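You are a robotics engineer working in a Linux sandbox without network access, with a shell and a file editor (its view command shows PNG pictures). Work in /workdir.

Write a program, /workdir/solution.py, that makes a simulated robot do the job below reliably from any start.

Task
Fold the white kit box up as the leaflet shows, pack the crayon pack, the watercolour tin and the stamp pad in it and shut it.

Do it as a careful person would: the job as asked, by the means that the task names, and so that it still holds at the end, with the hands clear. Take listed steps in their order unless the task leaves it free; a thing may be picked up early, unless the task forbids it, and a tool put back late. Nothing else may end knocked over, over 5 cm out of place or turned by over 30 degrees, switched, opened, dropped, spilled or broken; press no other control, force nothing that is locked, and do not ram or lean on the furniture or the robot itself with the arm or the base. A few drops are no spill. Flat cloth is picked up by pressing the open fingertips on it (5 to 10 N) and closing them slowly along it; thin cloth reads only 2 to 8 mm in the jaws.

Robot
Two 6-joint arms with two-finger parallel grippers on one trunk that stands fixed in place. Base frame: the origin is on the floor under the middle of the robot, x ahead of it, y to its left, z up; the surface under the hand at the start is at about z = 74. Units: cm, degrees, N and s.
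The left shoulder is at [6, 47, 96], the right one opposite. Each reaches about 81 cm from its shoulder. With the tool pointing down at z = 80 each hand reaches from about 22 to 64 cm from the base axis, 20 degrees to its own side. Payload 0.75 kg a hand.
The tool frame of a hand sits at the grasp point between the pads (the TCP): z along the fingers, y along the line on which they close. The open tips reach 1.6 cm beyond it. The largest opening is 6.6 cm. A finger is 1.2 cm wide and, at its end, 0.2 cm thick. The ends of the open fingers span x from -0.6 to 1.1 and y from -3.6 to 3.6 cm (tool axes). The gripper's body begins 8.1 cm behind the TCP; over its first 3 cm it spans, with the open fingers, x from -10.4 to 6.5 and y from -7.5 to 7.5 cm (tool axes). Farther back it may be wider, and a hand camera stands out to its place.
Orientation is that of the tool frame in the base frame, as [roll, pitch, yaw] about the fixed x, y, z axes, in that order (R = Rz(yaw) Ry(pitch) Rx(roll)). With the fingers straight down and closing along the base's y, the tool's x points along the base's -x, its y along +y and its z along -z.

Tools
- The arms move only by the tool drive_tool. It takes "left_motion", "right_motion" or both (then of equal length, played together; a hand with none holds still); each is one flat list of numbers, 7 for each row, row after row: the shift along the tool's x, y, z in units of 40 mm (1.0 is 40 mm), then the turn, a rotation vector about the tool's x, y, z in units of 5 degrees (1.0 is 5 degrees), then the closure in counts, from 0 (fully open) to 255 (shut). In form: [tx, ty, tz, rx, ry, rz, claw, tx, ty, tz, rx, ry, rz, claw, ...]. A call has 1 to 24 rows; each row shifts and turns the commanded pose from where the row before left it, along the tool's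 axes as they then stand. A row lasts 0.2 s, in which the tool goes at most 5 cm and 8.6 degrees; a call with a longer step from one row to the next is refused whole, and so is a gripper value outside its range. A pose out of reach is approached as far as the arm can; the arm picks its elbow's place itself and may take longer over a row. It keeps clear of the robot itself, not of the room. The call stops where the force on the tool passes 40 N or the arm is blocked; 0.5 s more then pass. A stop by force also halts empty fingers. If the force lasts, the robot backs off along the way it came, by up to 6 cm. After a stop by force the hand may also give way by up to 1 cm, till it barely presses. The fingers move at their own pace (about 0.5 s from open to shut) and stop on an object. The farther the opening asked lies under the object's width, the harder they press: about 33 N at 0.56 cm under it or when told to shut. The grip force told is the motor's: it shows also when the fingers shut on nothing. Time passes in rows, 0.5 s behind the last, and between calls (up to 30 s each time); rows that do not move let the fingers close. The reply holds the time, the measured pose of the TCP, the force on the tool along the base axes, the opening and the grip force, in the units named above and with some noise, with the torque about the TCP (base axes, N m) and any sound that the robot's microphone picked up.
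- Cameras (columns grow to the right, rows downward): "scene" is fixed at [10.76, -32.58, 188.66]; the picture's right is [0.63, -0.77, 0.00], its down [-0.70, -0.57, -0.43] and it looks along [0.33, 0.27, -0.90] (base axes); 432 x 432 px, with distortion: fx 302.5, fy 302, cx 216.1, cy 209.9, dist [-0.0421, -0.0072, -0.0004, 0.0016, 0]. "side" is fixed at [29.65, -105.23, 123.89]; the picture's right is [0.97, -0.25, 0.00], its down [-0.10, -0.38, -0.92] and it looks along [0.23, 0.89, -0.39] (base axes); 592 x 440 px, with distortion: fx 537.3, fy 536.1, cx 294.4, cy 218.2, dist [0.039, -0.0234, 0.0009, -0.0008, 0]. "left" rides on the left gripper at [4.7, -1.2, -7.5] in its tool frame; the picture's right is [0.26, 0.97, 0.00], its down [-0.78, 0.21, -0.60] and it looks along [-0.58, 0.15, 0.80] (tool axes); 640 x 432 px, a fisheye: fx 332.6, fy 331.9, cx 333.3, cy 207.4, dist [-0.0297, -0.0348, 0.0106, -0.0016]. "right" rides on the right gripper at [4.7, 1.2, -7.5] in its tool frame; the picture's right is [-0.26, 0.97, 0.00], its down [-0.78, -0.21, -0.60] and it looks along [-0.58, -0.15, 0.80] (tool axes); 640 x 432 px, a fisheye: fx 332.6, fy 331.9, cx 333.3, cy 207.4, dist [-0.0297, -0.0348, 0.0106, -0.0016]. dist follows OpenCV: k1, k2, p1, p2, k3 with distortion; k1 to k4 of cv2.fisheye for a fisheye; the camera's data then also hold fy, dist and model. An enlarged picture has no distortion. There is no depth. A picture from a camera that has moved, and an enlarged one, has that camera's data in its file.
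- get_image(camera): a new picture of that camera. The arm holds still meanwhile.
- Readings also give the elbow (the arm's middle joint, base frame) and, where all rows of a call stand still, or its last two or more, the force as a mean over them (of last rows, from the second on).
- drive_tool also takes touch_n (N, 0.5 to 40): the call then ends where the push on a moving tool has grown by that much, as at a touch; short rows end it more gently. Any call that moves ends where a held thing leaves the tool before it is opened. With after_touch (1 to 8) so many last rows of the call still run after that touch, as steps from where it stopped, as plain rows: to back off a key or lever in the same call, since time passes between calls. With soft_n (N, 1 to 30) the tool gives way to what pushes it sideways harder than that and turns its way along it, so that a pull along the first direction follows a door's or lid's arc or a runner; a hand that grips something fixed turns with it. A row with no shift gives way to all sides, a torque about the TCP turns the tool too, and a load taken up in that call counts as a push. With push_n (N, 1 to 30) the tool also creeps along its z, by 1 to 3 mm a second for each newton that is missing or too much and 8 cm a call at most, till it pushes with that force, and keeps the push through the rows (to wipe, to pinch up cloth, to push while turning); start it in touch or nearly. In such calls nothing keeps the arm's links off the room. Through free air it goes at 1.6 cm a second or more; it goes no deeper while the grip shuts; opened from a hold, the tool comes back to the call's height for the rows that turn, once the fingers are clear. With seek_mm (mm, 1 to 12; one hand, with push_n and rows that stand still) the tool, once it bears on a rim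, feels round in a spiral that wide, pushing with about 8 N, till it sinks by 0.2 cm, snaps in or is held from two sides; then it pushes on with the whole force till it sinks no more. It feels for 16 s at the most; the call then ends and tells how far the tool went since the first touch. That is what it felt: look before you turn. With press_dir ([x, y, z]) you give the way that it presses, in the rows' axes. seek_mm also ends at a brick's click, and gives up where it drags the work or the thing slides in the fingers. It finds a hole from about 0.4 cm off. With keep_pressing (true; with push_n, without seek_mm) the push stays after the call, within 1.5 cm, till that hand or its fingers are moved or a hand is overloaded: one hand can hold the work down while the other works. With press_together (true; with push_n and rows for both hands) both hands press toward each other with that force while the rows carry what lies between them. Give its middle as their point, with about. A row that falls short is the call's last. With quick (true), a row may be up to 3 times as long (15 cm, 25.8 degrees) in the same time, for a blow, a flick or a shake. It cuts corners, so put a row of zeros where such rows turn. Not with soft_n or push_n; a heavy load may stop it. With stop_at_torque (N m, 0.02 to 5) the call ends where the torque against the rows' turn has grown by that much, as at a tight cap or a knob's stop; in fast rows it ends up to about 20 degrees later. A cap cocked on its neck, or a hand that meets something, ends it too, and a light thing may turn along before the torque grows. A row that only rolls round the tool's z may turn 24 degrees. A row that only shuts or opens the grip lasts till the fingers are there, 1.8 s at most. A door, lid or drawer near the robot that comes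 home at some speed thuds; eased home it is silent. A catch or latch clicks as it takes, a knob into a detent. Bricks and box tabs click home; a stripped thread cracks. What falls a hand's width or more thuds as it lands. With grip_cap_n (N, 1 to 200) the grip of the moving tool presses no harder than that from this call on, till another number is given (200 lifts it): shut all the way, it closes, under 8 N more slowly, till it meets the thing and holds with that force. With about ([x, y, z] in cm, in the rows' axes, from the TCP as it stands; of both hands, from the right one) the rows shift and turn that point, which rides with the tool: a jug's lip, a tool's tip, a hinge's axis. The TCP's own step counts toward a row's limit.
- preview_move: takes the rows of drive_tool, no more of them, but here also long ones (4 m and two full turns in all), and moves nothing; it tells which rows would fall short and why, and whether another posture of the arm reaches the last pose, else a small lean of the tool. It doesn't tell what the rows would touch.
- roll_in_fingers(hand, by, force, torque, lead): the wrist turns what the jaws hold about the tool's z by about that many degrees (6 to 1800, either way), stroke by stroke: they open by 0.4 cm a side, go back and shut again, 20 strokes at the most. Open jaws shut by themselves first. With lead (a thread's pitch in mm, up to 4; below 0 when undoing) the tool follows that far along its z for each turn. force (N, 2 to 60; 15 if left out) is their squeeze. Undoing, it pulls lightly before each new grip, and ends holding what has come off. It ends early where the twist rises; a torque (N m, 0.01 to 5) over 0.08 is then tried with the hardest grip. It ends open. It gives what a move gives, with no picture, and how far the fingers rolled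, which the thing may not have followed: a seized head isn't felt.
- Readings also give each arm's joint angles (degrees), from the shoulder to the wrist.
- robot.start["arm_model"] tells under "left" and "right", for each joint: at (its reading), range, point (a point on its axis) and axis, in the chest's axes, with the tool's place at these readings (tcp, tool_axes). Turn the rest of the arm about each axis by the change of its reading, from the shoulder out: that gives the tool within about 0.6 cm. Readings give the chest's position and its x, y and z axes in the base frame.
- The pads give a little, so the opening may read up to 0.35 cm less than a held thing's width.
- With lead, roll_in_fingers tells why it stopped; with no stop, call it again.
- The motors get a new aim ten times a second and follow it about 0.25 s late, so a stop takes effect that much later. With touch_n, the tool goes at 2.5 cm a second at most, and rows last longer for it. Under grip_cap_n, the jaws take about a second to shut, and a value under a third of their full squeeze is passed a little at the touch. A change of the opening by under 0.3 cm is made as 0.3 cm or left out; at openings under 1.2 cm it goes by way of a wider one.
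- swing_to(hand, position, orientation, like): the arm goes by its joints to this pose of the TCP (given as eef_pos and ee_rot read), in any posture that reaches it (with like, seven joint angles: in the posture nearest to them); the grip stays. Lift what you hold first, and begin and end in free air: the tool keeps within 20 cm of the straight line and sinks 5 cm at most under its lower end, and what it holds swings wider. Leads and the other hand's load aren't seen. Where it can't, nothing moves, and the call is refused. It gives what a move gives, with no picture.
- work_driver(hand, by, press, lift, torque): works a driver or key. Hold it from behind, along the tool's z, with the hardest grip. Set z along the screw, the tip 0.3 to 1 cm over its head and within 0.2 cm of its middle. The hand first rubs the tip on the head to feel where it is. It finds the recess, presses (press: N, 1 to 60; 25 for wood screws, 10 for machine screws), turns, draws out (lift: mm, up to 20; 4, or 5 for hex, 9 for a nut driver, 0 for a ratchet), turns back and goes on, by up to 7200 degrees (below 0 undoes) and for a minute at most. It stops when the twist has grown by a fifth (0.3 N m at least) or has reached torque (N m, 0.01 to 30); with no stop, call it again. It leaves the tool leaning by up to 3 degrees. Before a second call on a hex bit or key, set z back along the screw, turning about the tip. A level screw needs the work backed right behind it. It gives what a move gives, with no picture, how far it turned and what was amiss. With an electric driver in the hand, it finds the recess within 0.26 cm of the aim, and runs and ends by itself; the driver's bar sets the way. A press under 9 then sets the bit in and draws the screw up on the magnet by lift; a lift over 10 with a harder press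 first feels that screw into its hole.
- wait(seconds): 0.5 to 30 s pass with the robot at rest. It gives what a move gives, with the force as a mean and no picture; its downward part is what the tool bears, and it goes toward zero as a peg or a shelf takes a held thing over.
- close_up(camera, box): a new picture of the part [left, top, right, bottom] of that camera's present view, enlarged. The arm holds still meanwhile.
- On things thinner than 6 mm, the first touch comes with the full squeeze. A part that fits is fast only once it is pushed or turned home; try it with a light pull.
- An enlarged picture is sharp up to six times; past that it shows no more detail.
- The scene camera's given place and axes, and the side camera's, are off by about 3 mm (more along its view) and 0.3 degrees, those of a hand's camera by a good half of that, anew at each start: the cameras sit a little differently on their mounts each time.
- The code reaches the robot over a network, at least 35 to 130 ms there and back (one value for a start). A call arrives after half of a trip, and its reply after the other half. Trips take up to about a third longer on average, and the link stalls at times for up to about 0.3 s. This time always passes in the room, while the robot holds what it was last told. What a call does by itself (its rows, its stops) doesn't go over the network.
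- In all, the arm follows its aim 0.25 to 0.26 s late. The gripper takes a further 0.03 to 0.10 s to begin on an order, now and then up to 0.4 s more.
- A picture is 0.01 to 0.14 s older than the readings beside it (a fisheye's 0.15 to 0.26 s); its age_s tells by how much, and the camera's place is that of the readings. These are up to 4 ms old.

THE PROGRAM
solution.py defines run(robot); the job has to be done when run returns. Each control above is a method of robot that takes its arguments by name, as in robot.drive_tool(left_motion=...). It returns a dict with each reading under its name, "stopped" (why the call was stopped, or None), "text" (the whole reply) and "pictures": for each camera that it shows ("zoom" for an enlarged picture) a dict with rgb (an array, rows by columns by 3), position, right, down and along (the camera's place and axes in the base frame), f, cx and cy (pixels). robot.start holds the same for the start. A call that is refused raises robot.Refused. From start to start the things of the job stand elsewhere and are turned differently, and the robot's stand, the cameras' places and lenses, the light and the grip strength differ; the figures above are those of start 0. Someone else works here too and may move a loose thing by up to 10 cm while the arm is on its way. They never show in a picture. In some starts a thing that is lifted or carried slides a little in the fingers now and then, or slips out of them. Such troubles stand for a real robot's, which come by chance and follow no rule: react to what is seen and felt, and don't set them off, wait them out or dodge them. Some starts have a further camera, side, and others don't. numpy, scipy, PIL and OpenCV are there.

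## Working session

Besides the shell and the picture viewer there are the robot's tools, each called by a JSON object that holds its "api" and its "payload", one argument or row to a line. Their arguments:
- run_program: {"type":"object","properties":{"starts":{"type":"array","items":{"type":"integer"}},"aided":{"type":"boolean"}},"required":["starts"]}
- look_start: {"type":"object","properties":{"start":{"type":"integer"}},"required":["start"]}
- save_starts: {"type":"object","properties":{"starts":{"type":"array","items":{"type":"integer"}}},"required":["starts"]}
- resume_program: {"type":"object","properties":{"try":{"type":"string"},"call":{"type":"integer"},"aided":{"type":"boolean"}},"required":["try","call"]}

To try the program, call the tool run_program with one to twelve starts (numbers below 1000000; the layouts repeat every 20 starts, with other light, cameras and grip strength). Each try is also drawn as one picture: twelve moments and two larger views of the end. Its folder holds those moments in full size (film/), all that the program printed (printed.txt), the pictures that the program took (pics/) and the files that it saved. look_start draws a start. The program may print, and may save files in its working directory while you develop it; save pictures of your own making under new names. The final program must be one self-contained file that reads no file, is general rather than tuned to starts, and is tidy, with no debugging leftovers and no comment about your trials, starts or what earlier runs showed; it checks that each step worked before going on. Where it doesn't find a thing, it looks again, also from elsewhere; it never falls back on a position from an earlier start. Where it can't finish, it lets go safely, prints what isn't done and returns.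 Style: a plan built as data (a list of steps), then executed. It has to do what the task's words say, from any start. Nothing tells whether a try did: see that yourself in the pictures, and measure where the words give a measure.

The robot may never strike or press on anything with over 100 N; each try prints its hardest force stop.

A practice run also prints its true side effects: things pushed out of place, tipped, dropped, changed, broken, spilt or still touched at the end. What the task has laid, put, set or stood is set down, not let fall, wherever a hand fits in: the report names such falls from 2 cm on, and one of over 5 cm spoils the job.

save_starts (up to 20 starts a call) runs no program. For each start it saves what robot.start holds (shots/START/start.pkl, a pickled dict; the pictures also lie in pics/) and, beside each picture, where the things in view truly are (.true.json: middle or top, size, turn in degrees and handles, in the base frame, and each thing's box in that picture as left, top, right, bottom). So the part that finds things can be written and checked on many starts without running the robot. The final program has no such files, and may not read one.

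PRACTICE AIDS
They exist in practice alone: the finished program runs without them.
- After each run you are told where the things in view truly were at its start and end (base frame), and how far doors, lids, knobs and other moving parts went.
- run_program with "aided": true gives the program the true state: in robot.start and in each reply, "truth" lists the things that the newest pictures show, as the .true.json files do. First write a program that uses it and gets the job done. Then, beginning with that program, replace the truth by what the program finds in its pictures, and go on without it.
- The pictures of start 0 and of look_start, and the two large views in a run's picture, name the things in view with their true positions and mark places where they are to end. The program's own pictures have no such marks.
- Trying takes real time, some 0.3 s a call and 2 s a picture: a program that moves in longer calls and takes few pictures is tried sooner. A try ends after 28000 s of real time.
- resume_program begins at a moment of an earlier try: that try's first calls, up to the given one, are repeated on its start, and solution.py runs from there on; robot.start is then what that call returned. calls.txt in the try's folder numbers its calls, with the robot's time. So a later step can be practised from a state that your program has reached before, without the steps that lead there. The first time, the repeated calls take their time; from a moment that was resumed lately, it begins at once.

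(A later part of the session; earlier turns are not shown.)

{"api": "run_program", "payload": {
  "starts": [0,1,3,7,8,9,12,14],
  "aided": true
}}

```text
start 0: the program ran to its end; ended at 884 s after 796 calls; force stops 0; side effects: none; picture: runs/084_start0/film.png
truly, at the start (base frame, cm): white kit box middle [45.8, -2.5, 74.1], turned -174.0 degrees; crayon pack middle [33.3, 37.1, 75.4], turned -103.0 degrees; white kit box inside top [45.8, -2.6, 74.3], turned -174.0 degrees; watercolour tin middle [42.1, 34.5, 75.4], turned -108.0 degrees; stamp pad middle [50.9, 32.0, 75.5], turned -102.0 degrees; white kit box right side middle [33.8, -3.7, 74.1], turned to 0.0 degrees (shut 90.0, open 0.0); white kit box right front ear middle [32.7, 7.1, 74.1], turned to -0.0 degrees (shut 90.0, open 0.0); white kit box right back ear middle [34.8, -14.4, 74.1], turned to 0.0 degrees (shut 90.0, open 0.0); white kit box front wall middle [44.7, 8.3, 74.1], turned to -0.0 degrees (shut 90.0, open 0.0); white kit box wall top middle [44.4, 11.3, 74.1], turned to -0.0 degrees (shut 90.0, open 0.0); white kit box inner wall middle [44.1, 14.2, 74.1], turned to -0.0 degrees (shut 90.0, open 0.0); white kit box back wall middle [46.8, -13.2, 74.1], turned to -0.0 degrees (shut 90.0, open 0.0); goods board middle [42.1, 34.5, 74.3], turned -106.0 degrees; white kit box right lid wing middle [36.9, -24.9, 74.1], turned to 0.0 degrees (shut 90.0, open 0.0); white kit box left side middle [57.8, -1.3, 74.1], turned to 0.0 degrees (shut 90.0, open 0.0); white kit box left front ear middle [56.7, 9.4, 74.1], turned to -0.0 degrees (shut 90.0, open 0.0)
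truly, at the end (base frame, cm): white kit box middle [39.8, 1.7, 74.1], turned 176.0 degrees; crayon pack middle [33.3, 37.1, 75.4], turned -103.0 degrees; white kit box inside top [39.8, 1.5, 74.3], turned 176.0 degrees; watercolour tin middle [42.1, 34.5, 75.4], turned -108.0 degrees; stamp pad middle [50.9, 32.0, 75.5], turned -102.0 degrees; white kit box lid flap middle [38.0, -25.7, 83.8], turned to 63.3 degrees (shut 90.0, open 0.0); goods board middle [42.1, 34.5, 74.3], turned -106.0 degrees; white kit box right lid wing middle [29.0, -17.5, 80.5], turned to 72.8 degrees (shut 90.0, open 0.0); white kit box right front ear middle [33.8, 9.9, 76.9], turned to 89.6 degrees (shut 90.0, open 0.0); white kit box wall top middle [40.3, 9.5, 79.5], turned to 83.3 degrees (shut 90.0, open 0.0); white kit box front wall middle [40.3, 9.8, 76.8], turned to 89.5 degrees (shut 90.0, open 0.0); white kit box inner wall middle [40.3, 9.1, 76.9], turned to 95.8 degrees (shut 90.0, open 0.0); white kit box lid middle [38.5, -18.6, 78.6], turned to 8.0 degrees (shut 90.0, open 0.0); white kit box left front ear middle [46.8, 9.1, 76.9], turned to 89.6 degrees (shut 90.0, open 0.0); white kit box right side middle [30.3, 2.3, 76.8], turned to 88.9 degrees (shut 90.0, open 0.0); white kit box left lid wing middle [48.4, -18.8, 80.4], turned to 61.7 degrees (shut 90.0, open 0.0)
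truly, parts that move: white kit box right side turns from 90 (shut) to 0 (open) degrees: 0 at the start, 0 to 135.7 on the way, 88.9 at the end; white kit box right front ear turns from 90 (shut) to 0 (open) degrees: -0 at the start, -1.9 to 124.7 on the way, 89.6 at the end; white kit box right back ear turns from 90 (shut) to 0 (open) degrees: 0 at the start, -1.7 to 156.9 on the way, 88 at the end; white kit box front wall turns from 90 (shut) to 0 (open) degrees: -0 at the start, -3.6 to 96.8 on the way, 89.5 at the end; white kit box wall top turns from 90 (shut) to 0 (open) degrees: -0 at the start, -2.7 to 85 on the way, 83.3 at the end; white kit box inner wall turns from 90 (shut) to 0 (open) degrees: -0 at the start, -0 to 139.8 on the way, 95.8 at the end; white kit box back wall turns from 90 (shut) to 0 (open) degrees: -0 at the start, -1.9 to 80.6 on the way, 15.5 at the end; white kit box right lid wing turns from 90 (shut) to 0 (open) degrees: 0 at the start, 0 to 125.2 on the way, 72.8 at the end

start 1: the program ran to its end; ended at 273 s after 267 calls; force stops 0; side effects: none; picture: runs/084_start1/film.png
truly, at the start (base frame, cm): white kit box middle [45.2, -5.1, 74.1], turned 179.0 degrees; crayon pack middle [36.2, 35.4, 75.4], turned -98.0 degrees; white kit box inside top [45.2, -5.3, 74.3], turned 179.0 degrees; watercolour tin middle [45.2, 33.6, 75.4], turned -103.0 degrees; stamp pad middle [54.2, 31.8, 75.5], turned -97.0 degrees; goods board middle [45.2, 33.6, 74.3], turned -101.0 degrees; white kit box right side middle [33.2, -4.9, 74.1], turned to 0.0 degrees (shut 90.0, open 0.0); white kit box right front ear middle [33.4, 5.8, 74.1], turned to -0.0 degrees (shut 90.0, open 0.0); white kit box right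 back ear middle [33.0, -15.7, 74.1], turned to 0.0 degrees (shut 90.0, open 0.0); white kit box front wall middle [45.4, 5.7, 74.1], turned to -0.0 degrees (shut 90.0, open 0.0); white kit box wall top middle [45.5, 8.7, 74.1], turned to -0.0 degrees (shut 90.0, open 0.0); white kit box back wall middle [45.1, -16.0, 74.1], turned to -0.0 degrees (shut 90.0, open 0.0); white kit box inner wall middle [45.5, 11.6, 74.1], turned to -0.0 degrees (shut 90.0, open 0.0); white kit box right lid wing middle [33.9, -26.4, 74.1], turned to 0.0 degrees (shut 90.0, open 0.0); white kit box lid middle [44.9, -26.3, 74.1], turned to -0.0 degrees (shut 90.0, open 0.0); white kit box left side middle [57.3, -5.3, 74.1], turned to 0.0 degrees (shut 90.0, open 0.0)
truly, at the end (base frame, cm): white kit box middle [39.2, -12.7, 74.2], turned -162.0 degrees; crayon pack middle [36.2, 35.4, 75.4], turned -98.0 degrees; white kit box inside top [39.2, -12.9, 74.3], turned -162.0 degrees; watercolour tin middle [45.2, 33.6, 75.4], turned -103.0 degrees; stamp pad middle [54.2, 31.8, 75.5], turned -97.0 degrees; white kit box right back ear middle [32.8, -26.0, 76.7], turned to -1.1 degrees (shut 90.0, open 0.0); white kit box right lid wing middle [35.2, -36.5, 74.2], turned to 1.2 degrees (shut 90.0, open 0.0); goods board middle [45.2, 33.6, 74.3], turned -101.0 degrees; white kit box right side middle [29.6, -15.7, 76.7], turned to 76.6 degrees (shut 90.0, open 0.0); white kit box lid middle [45.5, -32.9, 74.1], turned to 0.0 degrees (shut 90.0, open 0.0); white kit box back wall middle [42.4, -23.0, 74.2], turned to -0.0 degrees (shut 90.0, open 0.0); white kit box inner wall middle [34.4, 2.4, 76.2], turned to 47.7 degrees (shut 90.0, open 0.0); white kit box lid flap middle [48.5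, -42.2, 74.2], turned to 0.6 degrees (shut 90.0, open 0.0); white kit box wall top middle [35.0, 0.5, 74.2], turned to 1.2 degrees (shut 90.0, open 0.0); white kit box right front ear middle [26.3, -5.5, 76.7], turned to -1.1 degrees (shut 90.0, open 0.0); white kit box front wall middle [35.9, -2.4, 74.2], turned to 0.5 degrees (shut 90.0, open 0.0)
truly, parts that move: white kit box right side turns from 90 (shut) to 0 (open) degrees: 0 at the start, 0 to 135.7 on the way, 76.6 at the end; white kit box right front ear turns from 90 (shut) to 0 (open) degrees: -0 at the start, -1.8 to 0.1 on the way, -1.1 at the end; white kit box right back ear turns from 90 (shut) to 0 (open) degrees: 0 at the start, -2.1 to 1.3 on the way, -1.1 at the end; white kit box front wall turns from 90 (shut) to 0 (open) degrees: -0 at the start, -5.8 to 9.6 on the way, 0.5 at the end; white kit box wall top turns from 90 (shut) to 0 (open) degrees: -0 at the start, -0.2 to 13 on the way, 1.2 at the end; white kit box back wall turns from 90 (shut) to 0 (open) degrees: -0 at the start, -1.9 to 4.8 on the way, -0 at the end; white kit box inner wall turns from 90 (shut) to 0 (open) degrees: -0 at the start, -0 to 96.1 on the way, 47.7 at the end; white kit box right lid wing turns from 90 (shut) to 0 (open) degrees: 0 at the start, 0 to 1.2 on the way, 1.2 at the end

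start 3: the program ran to its end; ended at 607 s after 611 calls; force stops 3, the hardest at 40 N; side effects: none; picture: runs/084_start3/film.png
truly, at the start (base frame, cm): white kit box middle [42.9, -4.2, 74.1], turned -157.0 degrees; crayon pack middle [36.9, 34.0, 75.4], turned -85.0 degrees; white kit box inside top [43.0, -4.3, 74.3], turned -157.0 degrees; watercolour tin middle [46.1, 34.2, 75.4], turned -90.0 degrees; stamp pad middle [55.3, 34.5, 75.5], turned -84.0 degrees; white kit box right front ear middle [27.7, 1.0, 74.1], turned to -0.0 degrees (shut 90.0, open 0.0); white kit box right side middle [31.8, -8.9, 74.1], turned to 0.0 degrees (shut 90.0, open 0.0); white kit box front wall middle [38.7, 5.8, 74.1], turned to -0.0 degrees (shut 90.0, open 0.0); white kit box wall top middle [37.6, 8.5, 74.1], turned to -0.0 degrees (shut 90.0, open 0.0); white kit box inner wall middle [36.4, 11.2, 74.1], turned to -0.0 degrees (shut 90.0, open 0.0); white kit box right back ear middle [36.0, -18.8, 74.1], turned to 0.0 degrees (shut 90.0, open 0.0); goods board middle [46.1, 34.2, 74.3], turned -88.0 degrees; white kit box back wall middle [47.1, -14.2, 74.1], turned to -0.0 degrees (shut 90.0, open 0.0); white kit box left front ear middle [49.9, 10.4, 74.1], turned to -0.0 degrees (shut 90.0, open 0.0); white kit box left side middle [54.1, 0.5, 74.1], turned to 0.0 degrees (shut 90.0, open 0.0); white kit box right lid wing middle [41.1, -28.2, 74.1], turned to 0.0 degrees (shut 90.0, open 0.0)
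truly, at the end (base frame, cm): white kit box middle [41.4, -6.9, 74.1], turned 169.0 degrees; crayon pack middle [36.9, 34.0, 75.4], turned -85.0 degrees; white kit box inside top [41.4, -7.1, 74.3], turned 169.0 degrees; watercolour tin middle [46.1, 34.2, 75.4], turned -90.0 degrees; stamp pad middle [55.3, 34.5, 75.5], turned -84.0 degrees; white kit box lid flap middle [35.7, -35.0, 84.2], turned to 0.2 degrees (shut 90.0, open 0.0); white kit box right lid wing middle [26.7, -24.4, 80.1], turned to 0.7 degrees (shut 90.0, open 0.0); white kit box lid middle [37.5, -26.3, 79.9], turned to -1.8 degrees (shut 90.0, open 0.0); goods board middle [46.1, 34.2, 74.3], turned -88.0 degrees; white kit box left lid wing middle [48.2, -28.8, 80.1], turned to 0.8 degrees (shut 90.0, open 0.0); white kit box inner wall middle [43.9, 5.3, 80.9], turned to 42.5 degrees (shut 90.0, open 0.0); white kit box right back ear middle [32.8, -13.3, 77.4], turned to 86.4 degrees (shut 90.0, open 0.0); white kit box right front ear middle [36.0, 3.0, 77.4], turned to 74.1 degrees (shut 90.0, open 0.0); white kit box wall top middle [43.9, 5.1, 78.1], turned to 3.1 degrees (shut 90.0, open 0.0); white kit box back wall middle [39.3, -17.2, 75.4], turned to 27.4 degrees (shut 90.0, open 0.0); white kit box front wall middle [43.4, 3.0, 76.0], turned to 43.4 degrees (shut 90.0, open 0.0)
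truly, parts that move: white kit box right front ear turns from 90 (shut) to 0 (open) degrees: -0 at the start, -4.3 to 124.9 on the way, 74.1 at the end; white kit box right side turns from 90 (shut) to 0 (open) degrees: 0 at the start, 0 to 134.7 on the way, 75.9 at the end; white kit box front wall turns from 90 (shut) to 0 (open) degrees: -0 at the start, -4.5 to 96.7 on the way, 43.4 at the end; white kit box wall top turns from 90 (shut) to 0 (open) degrees: -0 at the start, -0.4 to 15.3 on the way, 3.1 at the end; white kit box inner wall turns from 90 (shut) to 0 (open) degrees: -0 at the start, -0 to 96 on the way, 42.5 at the end; white kit box right back ear turns from 90 (shut) to 0 (open) degrees: 0 at the start, -1.7 to 153.9 on the way, 86.4 at the end; white kit box back wall turns from 90 (shut) to 0 (open) degrees: -0 at the start, -1.1 to 78.3 on the way, 27.4 at the end; white kit box left front ear turns from 90 (shut) to 0 (open) degrees: -0 at the start, -2.7 to 128.1 on the way, 76 at the end

start 7: the program ran to its end; ended at 703 s after 650 calls; force stops 0; side effects: none; picture: runs/084_start7/film.png
truly, at the start (base frame, cm): white kit box middle [43.8, -3.2, 74.1], turned 164.0 degrees; crayon pack middle [42.0, 30.7, 75.4], turned -87.0 degrees; white kit box inside top [43.7, -3.4, 74.3], turned 164.0 degrees; watercolour tin middle [51.2, 30.8, 75.4], turned -92.0 degrees; stamp pad middle [60.4, 30.8, 75.5], turned -86.0 degrees; white kit box right side middle [32.2, 0.1, 74.1], turned to 0.0 degrees (shut 90.0, open 0.0); white kit box right back ear middle [29.2, -10.2, 74.1], turned to 0.0 degrees (shut 90.0, open 0.0); white kit box back wall middle [40.8, -13.6, 74.1], turned to -0.0 degrees (shut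 90.0, open 0.0); white kit box right front ear middle [35.1, 10.5, 74.1], turned to -0.0 degrees (shut 90.0, open 0.0); white kit box front wall middle [46.7, 7.2, 74.1], turned to -0.0 degrees (shut 90.0, open 0.0); white kit box right lid wing middle [27.3, -20.8, 74.1], turned to 0.0 degrees (shut 90.0, open 0.0); white kit box lid middle [37.9, -23.5, 74.1], turned to -0.0 degrees (shut 90.0, open 0.0); white kit box wall top middle [47.6, 10.1, 74.1], turned to -0.0 degrees (shut 90.0, open 0.0); white kit box left side middle [55.4, -6.5, 74.1], turned to 0.0 degrees (shut 90.0, open 0.0); white kit box left back ear middle [52.4, -16.9, 74.1], turned to 0.0 degrees (shut 90.0, open 0.0); white kit box inner wall middle [48.4, 12.9, 74.1], turned to -0.0 degrees (shut 90.0, open 0.0)
truly, at the end (base frame, cm): white kit box middle [41.4, -2.0, 74.1], turned -166.0 degrees; crayon pack middle [42.0, 30.7, 75.4], turned -87.0 degrees; white kit box inside top [41.4, -2.1, 74.3], turned -166.0 degrees; watercolour tin middle [51.2, 30.8, 75.4], turned -92.0 degrees; stamp pad middle [60.4, 30.8, 75.5], turned -86.0 degrees; white kit box right lid wing middle [35.1, -22.2, 82.1], turned to 1.0 degrees (shut 90.0, open 0.0); white kit box lid flap middle [47.0, -24.8, 89.8], turned to 15.5 degrees (shut 90.0, open 0.0); white kit box wall top middle [39.5, 5.6, 79.5], turned to 85.7 degrees (shut 90.0, open 0.0); goods board middle [51.2, 30.8, 74.3], turned -90.0 degrees; white kit box lid middle [45.7, -19.4, 81.8], turned to 33.6 degrees (shut 90.0, open 0.0); white kit box front wall middle [39.4, 6.0, 76.8], turned to 89.5 degrees (shut 90.0, open 0.0); white kit box right front ear middle [33.2, 4.1, 76.9], turned to 89.6 degrees (shut 90.0, open 0.0);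 white kit box inner wall middle [39.6, 5.3, 76.9], turned to 93.5 degrees (shut 90.0, open 0.0); white kit box left front ear middle [45.8, 7.2, 76.9], turned to 89.6 degrees (shut 90.0, open 0.0); white kit box right back ear middle [37.0, -11.4, 76.9], turned to 85.7 degrees (shut 90.0, open 0.0); white kit box back wall middle [44.0, -12.4, 75.0], turned to 18.1 degrees (shut 90.0, open 0.0)
truly, parts that move: white kit box right side turns from 90 (shut) to 0 (open) degrees: 0 at the start, 0 to 137 on the way, 89 at the end; white kit box right back ear turns from 90 (shut) to 0 (open) degrees: 0 at the start, -3.6 to 151.8 on the way, 85.7 at the end; white kit box back wall turns from 90 (shut) to 0 (open) degrees: -0 at the start, -1.1 to 83 on the way, 18.1 at the end; white kit box right front ear turns from 90 (shut) to 0 (open) degrees: -0 at the start, -3.5 to 125.3 on the way, 89.6 at the end; white kit box front wall turns from 90 (shut) to 0 (open) degrees: -0 at the start, -1.2 to 96.3 on the way, 89.5 at the end; white kit box right lid wing turns from 90 (shut) to 0 (open) degrees: 0 at the start, 0 to 1.4 on the way, 1 at the end; white kit box lid turns from 90 (shut) to 0 (open) degrees: -0 at the start, -3.1 to 87.1 on the way, 33.6 at the end; white kit box wall top turns from 90 (shut) to 0 (open) degrees: -0 at the start, -1.7 to 87 on the way, 85.7 at the end

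start 8: the program ran to its end; ended at 862 s after 919 calls; force stops 1, the hardest at 40 N; side effects: none; picture: runs/084_start8/film.png
truly, at the start (base frame, cm): white kit box middle [39.3, -1.2, 74.1], turned -168.0 degrees; crayon pack middle [38.9, 32.7, 75.4], turned -89.0 degrees; white kit box inside top [39.3, -1.4, 74.3], turned -168.0 degrees; watercolour tin middle [48.1, 32.4, 75.4], turned -94.0 degrees; stamp pad middle [57.3, 32.1, 75.5], turned -88.0 degrees; white kit box right side middle [27.5, -3.7, 74.1], turned to 0.0 degrees (shut 90.0, open 0.0); white kit box right front ear middle [25.3, 6.9, 74.1], turned to -0.0 degrees (shut 90.0, open 0.0); white kit box front wall middle [37.1, 9.4, 74.1], turned to -0.0 degrees (shut 90.0, open 0.0); white kit box wall top middle [36.5, 12.3, 74.1], turned to -0.0 degrees (shut 90.0, open 0.0); white kit box right back ear middle [29.7, -14.2, 74.1], turned to 0.0 degrees (shut 90.0, open 0.0); white kit box inner wall middle [35.8, 15.2, 74.1], turned to -0.0 degrees (shut 90.0, open 0.0); white kit box back wall middle [41.5, -11.8, 74.1], turned to -0.0 degrees (shut 90.0, open 0.0); white kit box left side middle [51.1, 1.3, 74.1], turned to 0.0 degrees (shut 90.0, open 0.0); white kit box left front ear middle [48.9, 11.8, 74.1], turned to -0.0 degrees (shut 90.0, open 0.0); white kit box right lid wing middle [32.9, -24.5, 74.1], turned to 0.0 degrees (shut 90.0, open 0.0); white kit box left back ear middle [53.3, -9.3, 74.1], turned to 0.0 degrees (shut 90.0, open 0.0)
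truly, at the end (base frame, cm): white kit box middle [38.8, -0.1, 74.1], turned -164.0 degrees; crayon pack middle [38.9, 32.7, 75.4], turned -89.0 degrees; white kit box inside top [38.8, -0.3, 74.3], turned -164.0 degrees; watercolour tin middle [48.1, 32.4, 75.4], turned -94.0 degrees; stamp pad middle [57.3, 32.1, 75.5], turned -88.0 degrees; white kit box wall top middle [35.8, 10.5, 78.9], turned to 47.3 degrees (shut 90.0, open 0.0); white kit box right lid wing middle [33.8, -23.2, 77.9], turned to 1.0 degrees (shut 90.0, open 0.0); white kit box inner wall middle [36.5, 8.0, 80.0], turned to 60.0 degrees (shut 90.0, open 0.0); white kit box lid flap middle [46.9, -29.1, 80.5], turned to 0.3 degrees (shut 90.0, open 0.0); white kit box front wall middle [36.2, 9.2, 76.4], turned to 55.7 degrees (shut 90.0, open 0.0); goods board middle [48.1, 32.4, 74.3], turned -92.0 degrees; white kit box right front ear middle [29.9, 5.9, 77.2], turned to 81.8 degrees (shut 90.0, open 0.0); white kit box left front ear middle [43.2, 9.7, 77.2], turned to 81.8 degrees (shut 90.0, open 0.0); white kit box lid middle [44.3, -20.0, 77.8], turned to -1.8 degrees (shut 90.0, open 0.0); white kit box right back ear middle [34.3, -9.6, 77.2], turned to 87.7 degrees (shut 90.0, open 0.0); white kit box right side middle [29.3, -2.8, 76.8], turned to 81.4 degrees (shut 90.0, open 0.0)
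truly, parts that move: white kit box right side turns from 90 (shut) to 0 (open) degrees: 0 at the start, 0 to 135 on the way, 81.4 at the end; white kit box right front ear turns from 90 (shut) to 0 (open) degrees: -0 at the start, -2.2 to 132.3 on the way, 81.8 at the end; white kit box front wall turns from 90 (shut) to 0 (open) degrees: -0 at the start, -5.5 to 96.6 on the way, 55.7 at the end; white kit box wall top turns from 90 (shut) to 0 (open) degrees: -0 at the start, -1.2 to 84.8 on the way, 47.3 at the end; white kit box right back ear turns from 90 (shut) to 0 (open) degrees: 0 at the start, -6.4 to 156 on the way, 87.7 at the end; white kit box inner wall turns from 90 (shut) to 0 (open) degrees: -0 at the start, -0 to 113.2 on the way, 60 at the end; white kit box back wall turns from 90 (shut) to 0 (open) degrees: -0 at the start, -1.3 to 82.2 on the way, 17.5 at the end; white kit box left side turns from 90 (shut) to 0 (open) degrees: 0 at the start, -0.4 to 136.1 on the way, 81.4 at the end

start 9: the program ran to its end; ended at 686 s after 732 calls; force stops 2, the hardest at 40 N; side effects: none; picture: runs/084_start9/film.png
truly, at the start (base frame, cm): white kit box middle [44.3, -3.9, 74.1], turned 152.0 degrees; crayon pack middle [41.2, 30.6, 75.4], turned -85.0 degrees; white kit box inside top [44.2, -4.0, 74.3], turned 152.0 degrees; watercolour tin middle [50.4, 31.0, 75.4], turned -90.0 degrees; stamp pad middle [59.6, 31.4, 75.5], turned -84.0 degrees; white kit box right back ear middle [28.6, -7.6, 74.1], turned to 0.0 degrees (shut 90.0, open 0.0); white kit box right side middle [33.7, 1.9, 74.1], turned to 0.0 degrees (shut 90.0, open 0.0); white kit box back wall middle [39.1, -13.4, 74.1], turned to -0.0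 degrees (shut 90.0, open 0.0); white kit box right lid wing middle [24.4, -17.5, 74.1], turned to 0.0 degrees (shut 90.0, open 0.0); white kit box right front ear middle [38.8, 11.3, 74.1], turned to -0.0 degrees (shut 90.0, open 0.0); white kit box lid middle [34.2, -22.5, 74.1], turned to 0.0 degrees (shut 90.0, open 0.0); white kit box front wall middle [49.4, 5.7, 74.1], turned to -0.0 degrees (shut 90.0, open 0.0); goods board middle [50.4, 31.0, 74.3], turned -88.0 degrees; white kit box wall top middle [50.8, 8.3, 74.1], turned to -0.0 degrees (shut 90.0, open 0.0); white kit box left back ear middle [49.7, -19.1, 74.1], turned to 0.0 degrees (shut 90.0, open 0.0); white kit box left side middle [54.9, -9.6, 74.1], turned to 0.0 degrees (shut 90.0, open 0.0)
truly, at the end (base frame, cm): white kit box middle [37.4, -1.7, 74.1], turned -173.0 degrees; crayon pack middle [41.2, 30.6, 75.4], turned -85.0 degrees; white kit box inside top [37.4, -1.9, 74.3], turned -173.0 degrees; watercolour tin middle [50.4, 31.0, 75.4], turned -90.0 degrees; stamp pad middle [59.6, 31.4, 75.5], turned -84.0 degrees; white kit box lid flap middle [40.9, -31.5, 80.7], turned to 0.0 degrees (shut 90.0, open 0.0); white kit box right lid wing middle [28.9, -23.8, 78.0], turned to 1.1 degrees (shut 90.0, open 0.0); white kit box wall top middle [36.0, 9.7, 78.6], turned to 35.9 degrees (shut 90.0, open 0.0); white kit box inner wall middle [36.3, 7.3, 79.7], turned to 75.6 degrees (shut 90.0, open 0.0); white kit box lid middle [39.8, -22.2, 77.8], turned to 1.5 degrees (shut 90.0, open 0.0); white kit box front wall middle [36.2, 8.1, 76.2], turned to 51.0 degrees (shut 90.0, open 0.0); goods board middle [50.4, 31.0, 74.3], turned -88.0 degrees; white kit box right front ear middle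 [29.6, 5.7, 77.2], turned to 81.2 degrees (shut 90.0, open 0.0); white kit box left front ear middle [43.2, 7.3, 77.2], turned to 81.2 degrees (shut 90.0, open 0.0); white kit box right back ear middle [31.5, -10.4, 77.2], turned to 87.9 degrees (shut 90.0, open 0.0); white kit box left lid wing middle [50.8, -21.2, 77.9], turned to 0.2 degrees (shut 90.0, open 0.0)
truly, parts that move: white kit box right back ear turns from 90 (shut) to 0 (open) degrees: 0 at the start, -2.8 to 156.3 on the way, 87.9 at the end; white kit box right side turns from 90 (shut) to 0 (open) degrees: 0 at the start, 0 to 136.1 on the way, 82.4 at the end; white kit box back wall turns from 90 (shut) to 0 (open) degrees: -0 at the start, -1.3 to 81.6 on the way, 15.6 at the end; white kit box right lid wing turns from 90 (shut) to 0 (open) degrees: 0 at the start, 0 to 1.3 on the way, 1.1 at the end; white kit box right front ear turns from 90 (shut) to 0 (open) degrees: -0 at the start, -2.2 to 124 on the way, 81.2 at the end; white kit box lid turns from 90 (shut) to 0 (open) degrees: 0 at the start, -0.3 to 5.5 on the way, 1.5 at the end; white kit box front wall turns from 90 (shut) to 0 (open) degrees: -0 at the start, -0.9 to 96.6 on the way, 51 at the end; white kit box wall top turns from 90 (shut) to 0 (open) degrees: -0 at the start, -1.2 to 72.9 on the way, 35.9 at the end

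start 12: the program ran to its end; ended at 783 s after 793 calls; force stops 2, the hardest at 52 N; side effects: none; picture: runs/084_start12/film.png
truly, at the start (base frame, cm): white kit box middle [37.9, -1.3, 74.1], turned 174.0 degrees; crayon pack middle [34.8, 30.7, 75.4], turned -74.0 degrees; white kit box inside top [37.9, -1.5, 74.3], turned 174.0 degrees; watercolour tin middle [43.7, 32.9, 75.4], turned -79.0 degrees; stamp pad middle [52.7, 35.0, 75.5], turned -73.0 degrees; goods board middle [43.7, 32.9, 74.3], turned -77.0 degrees; white kit box right side middle [25.9, 0.0, 74.1], turned to -0.0 degrees (shut 90.0, open 0.0); white kit box right front ear middle [27.1, 10.6, 74.1], turned to -0.0 degrees (shut 90.0, open 0.0); white kit box right back ear middle [24.8, -10.7, 74.1], turned to 0.0 degrees (shut 90.0, open 0.0); white kit box front wall middle [39.0, 9.4, 74.1], turned to -0.0 degrees (shut 90.0, open 0.0); white kit box back wall middle [36.8, -12.1, 74.1], turned to -0.0 degrees (shut 90.0, open 0.0); white kit box inner wall middle [39.7, 15.3, 74.1], turned to -0.0 degrees (shut 90.0, open 0.0); white kit box wall top middle [39.4, 12.4, 74.1], turned to -0.0 degrees (shut 90.0, open 0.0); white kit box left side middle [49.9, -2.6, 74.1], turned to 0.0 degrees (shut 90.0, open 0.0); white kit box right lid wing middle [24.7, -21.5, 74.1], turned to 0.0 degrees (shut 90.0, open 0.0); white kit box left front ear middle [51.0, 8.1, 74.1], turned to -0.0 degrees (shut 90.0, open 0.0)
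truly, at the end (base frame, cm): white kit box middle [38.3, -0.3, 74.1], turned -165.0 degrees; crayon pack middle [34.8, 30.7, 75.4], turned -74.0 degrees; white kit box inside top [38.3, -0.4, 74.3], turned -165.0 degrees; watercolour tin middle [43.7, 32.9, 75.4], turned -79.0 degrees; stamp pad middle [52.7, 35.0, 75.5], turned -73.0 degrees; white kit box wall top middle [35.1, 11.8, 77.8], turned to 21.6 degrees (shut 90.0, open 0.0); white kit box inner wall middle [35.6, 9.9, 79.7], turned to 81.4 degrees (shut 90.0, open 0.0); goods board middle [43.7, 32.9, 74.3], turned -77.0 degrees; white kit box right lid wing middle [33.0, -23.5, 77.0], turned to 1.0 degrees (shut 90.0, open 0.0); white kit box lid flap middle [45.9, -29.8, 78.7], turned to 0.0 degrees (shut 90.0, open 0.0); white kit box front wall middle [35.7, 9.6, 75.9], turned to 39.6 degrees (shut 90.0, open 0.0); white kit box right front ear middle [29.0, 6.4, 77.4], turned to 71.1 degrees (shut 90.0, open 0.0); white kit box left front ear middle [43.1, 10.1, 77.4], turned to 71.3 degrees (shut 90.0, open 0.0); white kit box lid middle [43.5, -20.4, 76.9], turned to -3.0 degrees (shut 90.0, open 0.0); white kit box right back ear middle [33.3, -9.7, 77.4], turned to 87.6 degrees (shut 90.0, open 0.0); white kit box right side middle [28.6, -2.8, 76.7], turned to 76.7 degrees (shut 90.0, open 0.0)
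truly, parts that move: white kit box right side turns from 90 (shut) to 0 (open) degrees: -0 at the start, -0 to 136.2 on the way, 76.7 at the end; white kit box right front ear turns from 90 (shut) to 0 (open) degrees: -0 at the start, -3 to 123.5 on the way, 71.1 at the end; white kit box right back ear turns from 90 (shut) to 0 (open) degrees: 0 at the start, -2.3 to 155.5 on the way, 87.6 at the end; white kit box front wall turns from 90 (shut) to 0 (open) degrees: -0 at the start, -1.3 to 96.5 on the way, 39.6 at the end; white kit box back wall turns from 90 (shut) to 0 (open) degrees: -0 at the start, -1.8 to 81.4 on the way, 13.9 at the end; white kit box inner wall turns from 90 (shut) to 0 (open) degrees: -0 at the start, -0 to 137.9 on the way, 81.4 at the end; white kit box wall top turns from 90 (shut) to 0 (open) degrees: -0 at the start, -0.3 to 69.9 on the way, 21.6 at the end; white kit box left side turns from 90 (shut) to 0 (open) degrees: 0 at the start, -0.3 to 135.6 on the way, 76.9 at the end
solution.py:1331: UserWarning: Optimal rotation is not uniquely or poorly defined for the given sets of vectors.
  R = Rotation.align_vectors(B - B.mean(0), A - A.mean(0))[0].as_matrix()

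start 14: the program ran to its end; ended at 876 s after 996 calls; force stops 4, the hardest at 51 N; side effects: none; picture: runs/084_start14/film.png
truly, at the start (base frame, cm): white kit box middle [44.5, 0.6, 74.1], turned 174.0 degrees; crayon pack middle [33.6, 31.3, 75.4], turned -85.0 degrees; white kit box inside top [44.5, 0.4, 74.3], turned 174.0 degrees; watercolour tin middle [42.8, 31.6, 75.4], turned -90.0 degrees; stamp pad middle [52.0, 32.0, 75.5], turned -84.0 degrees; white kit box right back ear middle [31.3, -8.8, 74.1], turned to 0.0 degrees (shut 90.0, open 0.0); white kit box right side middle [32.5, 1.9, 74.1], turned to 0.0 degrees (shut 90.0, open 0.0); white kit box right lid wing middle [31.2, -19.6, 74.1], turned to 0.0 degrees (shut 90.0, open 0.0); white kit box back wall middle [43.3, -10.2, 74.1], turned to -0.0 degrees (shut 90.0, open 0.0); white kit box right front ear middle [33.7, 12.6, 74.1], turned to -0.0 degrees (shut 90.0, open 0.0); goods board middle [42.8, 31.6, 74.3], turned -88.0 degrees; white kit box lid middle [42.2, -20.4, 74.1], turned to -0.0 degrees (shut 90.0, open 0.0); white kit box front wall middle [45.7, 11.3, 74.1], turned to -0.0 degrees (shut 90.0, open 0.0); white kit box wall top middle [46.0, 14.3, 74.1], turned to -0.0 degrees (shut 90.0, open 0.0); white kit box inner wall middle [46.3, 17.2, 74.1], turned to -0.0 degrees (shut 90.0, open 0.0); white kit box left back ear middle [55.3, -11.4, 74.1], turned to 0.0 degrees (shut 90.0, open 0.0)
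truly, at the end (base frame, cm): white kit box middle [38.2, 0.0, 74.1], turned -171.0 degrees; crayon pack middle [33.6, 31.3, 75.4], turned -85.0 degrees; white kit box inside top [38.2, -0.2, 74.3], turned -171.0 degrees; watercolour tin middle [42.8, 31.6, 75.4], turned -90.0 degrees; stamp pad middle [52.0, 32.0, 75.5], turned -84.0 degrees; goods board middle [42.8, 31.6, 74.3], turned -88.0 degrees; white kit box wall top middle [36.5, 10.9, 78.8], turned to 52.3 degrees (shut 90.0, open 0.0); white kit box inner wall middle [36.9, 8.4, 80.2], turned to 48.6 degrees (shut 90.0, open 0.0); white kit box lid flap middle [42.8, -30.0, 79.7], turned to 0.3 degrees (shut 90.0, open 0.0); white kit box right lid wing middle [30.5, -22.5, 77.3], turned to 0.5 degrees (shut 90.0, open 0.0); white kit box front wall middle [36.7, 9.5, 76.3], turned to 55.3 degrees (shut 90.0, open 0.0); white kit box right front ear middle [29.9, 7.1, 77.3], turned to 79.6 degrees (shut 90.0, open 0.0); white kit box left front ear middle [44.0, 9.3, 77.3], turned to 79.5 degrees (shut 90.0, open 0.0); white kit box lid middle [41.3, -20.6, 77.2], turned to 2.0 degrees (shut 90.0, open 0.0); white kit box right side middle [28.4, -1.5, 76.8], turned to 78.2 degrees (shut 90.0, open 0.0); white kit box right back ear middle [32.4, -8.9, 77.3], turned to 89.3 degrees (shut 90.0, open 0.0)
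truly, parts that move: white kit box right back ear turns from 90 (shut) to 0 (open) degrees: 0 at the start, -3 to 159.7 on the way, 89.3 at the end; white kit box right side turns from 90 (shut) to 0 (open) degrees: 0 at the start, 0 to 135.6 on the way, 78.2 at the end; white kit box right lid wing turns from 90 (shut) to 0 (open) degrees: 0 at the start, 0 to 1.4 on the way, 0.5 at the end; white kit box back wall turns from 90 (shut) to 0 (open) degrees: -0 at the start, -1.8 to 72.9 on the way, 12.5 at the end; white kit box right front ear turns from 90 (shut) to 0 (open) degrees: -0 at the start, -1.7 to 132.6 on the way, 79.6 at the end; white kit box lid turns from 90 (shut) to 0 (open) degrees: -0 at the start, -0.7 to 11.1 on the way, 2 at the end; white kit box front wall turns from 90 (shut) to 0 (open) degrees: -0 at the start, -4 to 97 on the way, 55.3 at the end; white kit box wall top turns from 90 (shut) to 0 (open) degrees: -0 at the start, -2.4 to 90 on the way, 52.3 at the end
```

```bash
cd /workdir; for d in runs/084*; do echo "#### $d"; grep -v -e '^\[' -e '^== mark' $d/out.txt | cut -c1-170 | awk '/^== /{h=$0; next} {if(h){print h; h=""} print}'; done
```

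```text
#### runs/084_start0
== roll the inner wall over
  [471] TXT heard: click, click
== fold the far wing
  [600] TXT right hand out of reach, approached as far as the arm can: row 5 (row 5: joint 6 at its end (1 is at the shoulder); short by 0.4 cm and 2.0 degrees)
fold the far wing: a pose is out of reach
letting go: a way is beyond the right arm's joints
== flatten the wings
NOT DONE flatten the wings
END [39.8  1.7 74.1] th -4 up [-0.  0.] front=90 top=83 inner=96 back=14 lid=8 flap=63 near=89 NFE=90 NBE=88 NW=73 far=89 FFE=90 FBE=88 FW=62 real 1548
#### runs/084_start1
== raise the far side wall
  [158] TXT left hand out of reach, approached as far as the arm can: row 13 (row 13: the arm can't take that pose from this posture; short by 0.4 cm and 1.0 degrees)
raise the far side wall: a pose is out of reach
  [185] TXT left hand out of reach, approached as far as the arm can: row 11 (row 11: the arm can't take that pose from this posture; short by 0.3 cm and 1.0 degrees)
raise the far side wall: a pose is out of reach
  [257] TXT left hand out of reach, approached as far as the arm can: row 22 (row 22: joint 6 at its end (1 is at the shoulder); short by 0.6 cm and 2.0 degrees)
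raise the far side wall: a pose is out of reach
letting go: a way is beyond the right arm's joints
NOT DONE raise the far side wall
END [ 39.2 -12.7  74.1] th 18 up [0. 0.] inner=48 near=77 far=3 real 451
#### runs/084_start12
== roll the inner wall over
  [458] TXT right hand out of reach, approached as far as the arm can: row 1 (row 1: the arm can't take that pose from this posture; short by 0.0 cm and 3.0 degrees)
roll the inner wall over: a pose is out of reach
  [460] TXT stopped in row 3 (right hand): the force on the tool passed its limit at 40 N (the readings are from after the stop); the commanded pose is now the measured o
letting go: stopped in row 3 (right hand): the force on the tool passed its limit at 40 N 
  [629] TXT stopped in row 1 (left hand): the force on the tool passed its limit at 52 N (the readings are from after the stop); the commanded pose is now the measured on
roll the inner wall over: stopped in row 1 (left hand): the force on the tool passed its limit at 52 N 
  [780] TXT right hand out of reach, approached as far as the arm can: row 1 (row 1: the arm can't take that pose from this posture; short by 0.0 cm and 3.0 degrees)
roll the inner wall over: a pose is out of reach
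NOT DONE roll the inner wall over
END [38.3 -0.3 74.2] th 15 up [ 0. -0.] front=40 top=22 inner=81 back=24 lid=-3 near=77 NFE=71 NBE=88 far=86 FFE=71 FBE=88 real 1401
#### runs/084_start14
== raise the front wall
  [335] TXT stopped in row 1 (right hand): the force on the tool passed its limit at 40 N (the readings are from after the stop); the commanded pose is now the measured o
raise the front wall: stopped in row 1 (right hand): the force on the tool passed its limit at 40 N 
== roll the inner wall over
  [577] TXT stopped in row 1 (left hand): the force on the tool passed its limit at 50 N (the readings are from after the stop); the commanded pose is now the measured on
roll the inner wall over: stopped in row 1 (left hand): the force on the tool passed its limit at 50 N 
  [793] TXT stopped in row 1 (left hand): the force on the tool passed its limit at 51 N (the readings are from after the stop); the commanded pose is now the measured on
roll the inner wall over: stopped in row 1 (left hand): the force on the tool passed its limit at 51 N 
  [983] TXT stopped in row 1 (left hand): the force on the tool passed its limit at 46 N (the readings are from after the stop); the commanded pose is now the measured on
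roll the inner wall over: stopped in row 1 (left hand): the force on the tool passed its limit at 46 N 
NOT DONE roll the inner wall over
END [38.2 -0.  74.1] th 9 up [0. 0.] front=55 top=52 inner=49 back=12 lid=2 near=78 NFE=80 NBE=89 far=92 FFE=80 FBE=88 real 1633
#### runs/084_start3
== roll the inner wall over
  [404] TXT stopped in row 2 (right hand): the force on the tool passed its limit at 40 N (the readings are from after the stop); the commanded pose is now the measured o
roll the inner wall over: stopped in row 2 (right hand): the force on the tool passed its limit at 40 N 
  [476] TXT stopped in row 1 (left hand): the force on the tool passed its limit at 40 N (the readings are from after the stop); the commanded pose is now the measured on
roll the inner wall over: stopped in row 1 (left hand): the force on the tool passed its limit at 40 N 
  [598] TXT stopped in row 1 (left hand): the force on the tool passed its limit at 40 N (the readings are from after the stop); the commanded pose is now the measured on
roll the inner wall over: stopped in row 1 (left hand): the force on the tool passed its limit at 40 N 
NOT DONE roll the inner wall over
END [41.4 -6.9 74.1] th -11 up [-0.  0.] front=43 top=3 inner=42 back=27 near=76 NFE=74 NBE=86 far=76 FFE=76 FBE=88 real 1040
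#### runs/084_start7
== roll the inner wall over
  [519] TXT heard: click, click
== fold the near wing
fold the near wing: a way is beyond the right arm's joints
fold the near wing: a way is beyond the right arm's joints
fold the near wing: a way is beyond the right arm's joints
NOT DONE fold the near wing
END [41.4 -2.  74.1] th 14 up [-0. -0.] front=90 top=86 inner=94 back=18 lid=34 flap=16 near=89 NFE=90 NBE=86 far=89 FFE=90 FBE=89 real 1208
#### runs/084_start8
== roll the inner wall over
  [464] TXT stopped in row 1 (left hand): the force on the tool passed its limit at 40 N (the readings are from after the stop); the commanded pose is now the measured on
roll the inner wall over: stopped in row 1 (left hand): the force on the tool passed its limit at 40 N 
NOT DONE roll the inner wall over
END [38.8 -0.1 74.2] th 16 up [0. 0.] front=56 top=47 inner=60 back=18 near=81 NFE=82 NBE=88 far=89 FFE=82 FBE=88 real 1665
#### runs/084_start9
== roll the inner wall over
  [506] TXT right hand out of reach, approached as far as the arm can: row 1 (row 1: the arm can't take that pose from this posture; short by 0.0 cm and 3.0 degrees)
roll the inner wall over: a pose is out of reach
  [610] TXT stopped in row 2 (right hand): the force on the tool passed its limit at 40 N (the readings are from after the stop); the commanded pose is now the measured o
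roll the inner wall over: stopped in row 2 (right hand): the force on the tool passed its limit at 40 N 
  [719] TXT stopped in row 2 (right hand): the force on the tool passed its limit at 40 N (the readings are from after the stop); the commanded pose is now the measured o
roll the inner wall over: stopped in row 2 (right hand): the force on the tool passed its limit at 40 N 
NOT DONE roll the inner wall over
END [37.4 -1.7 74.1] th 7 up [-0.  0.] front=51 top=36 inner=76 back=15 near=90 NFE=81 NBE=88 far=90 FFE=81 FBE=88 real 1251
```

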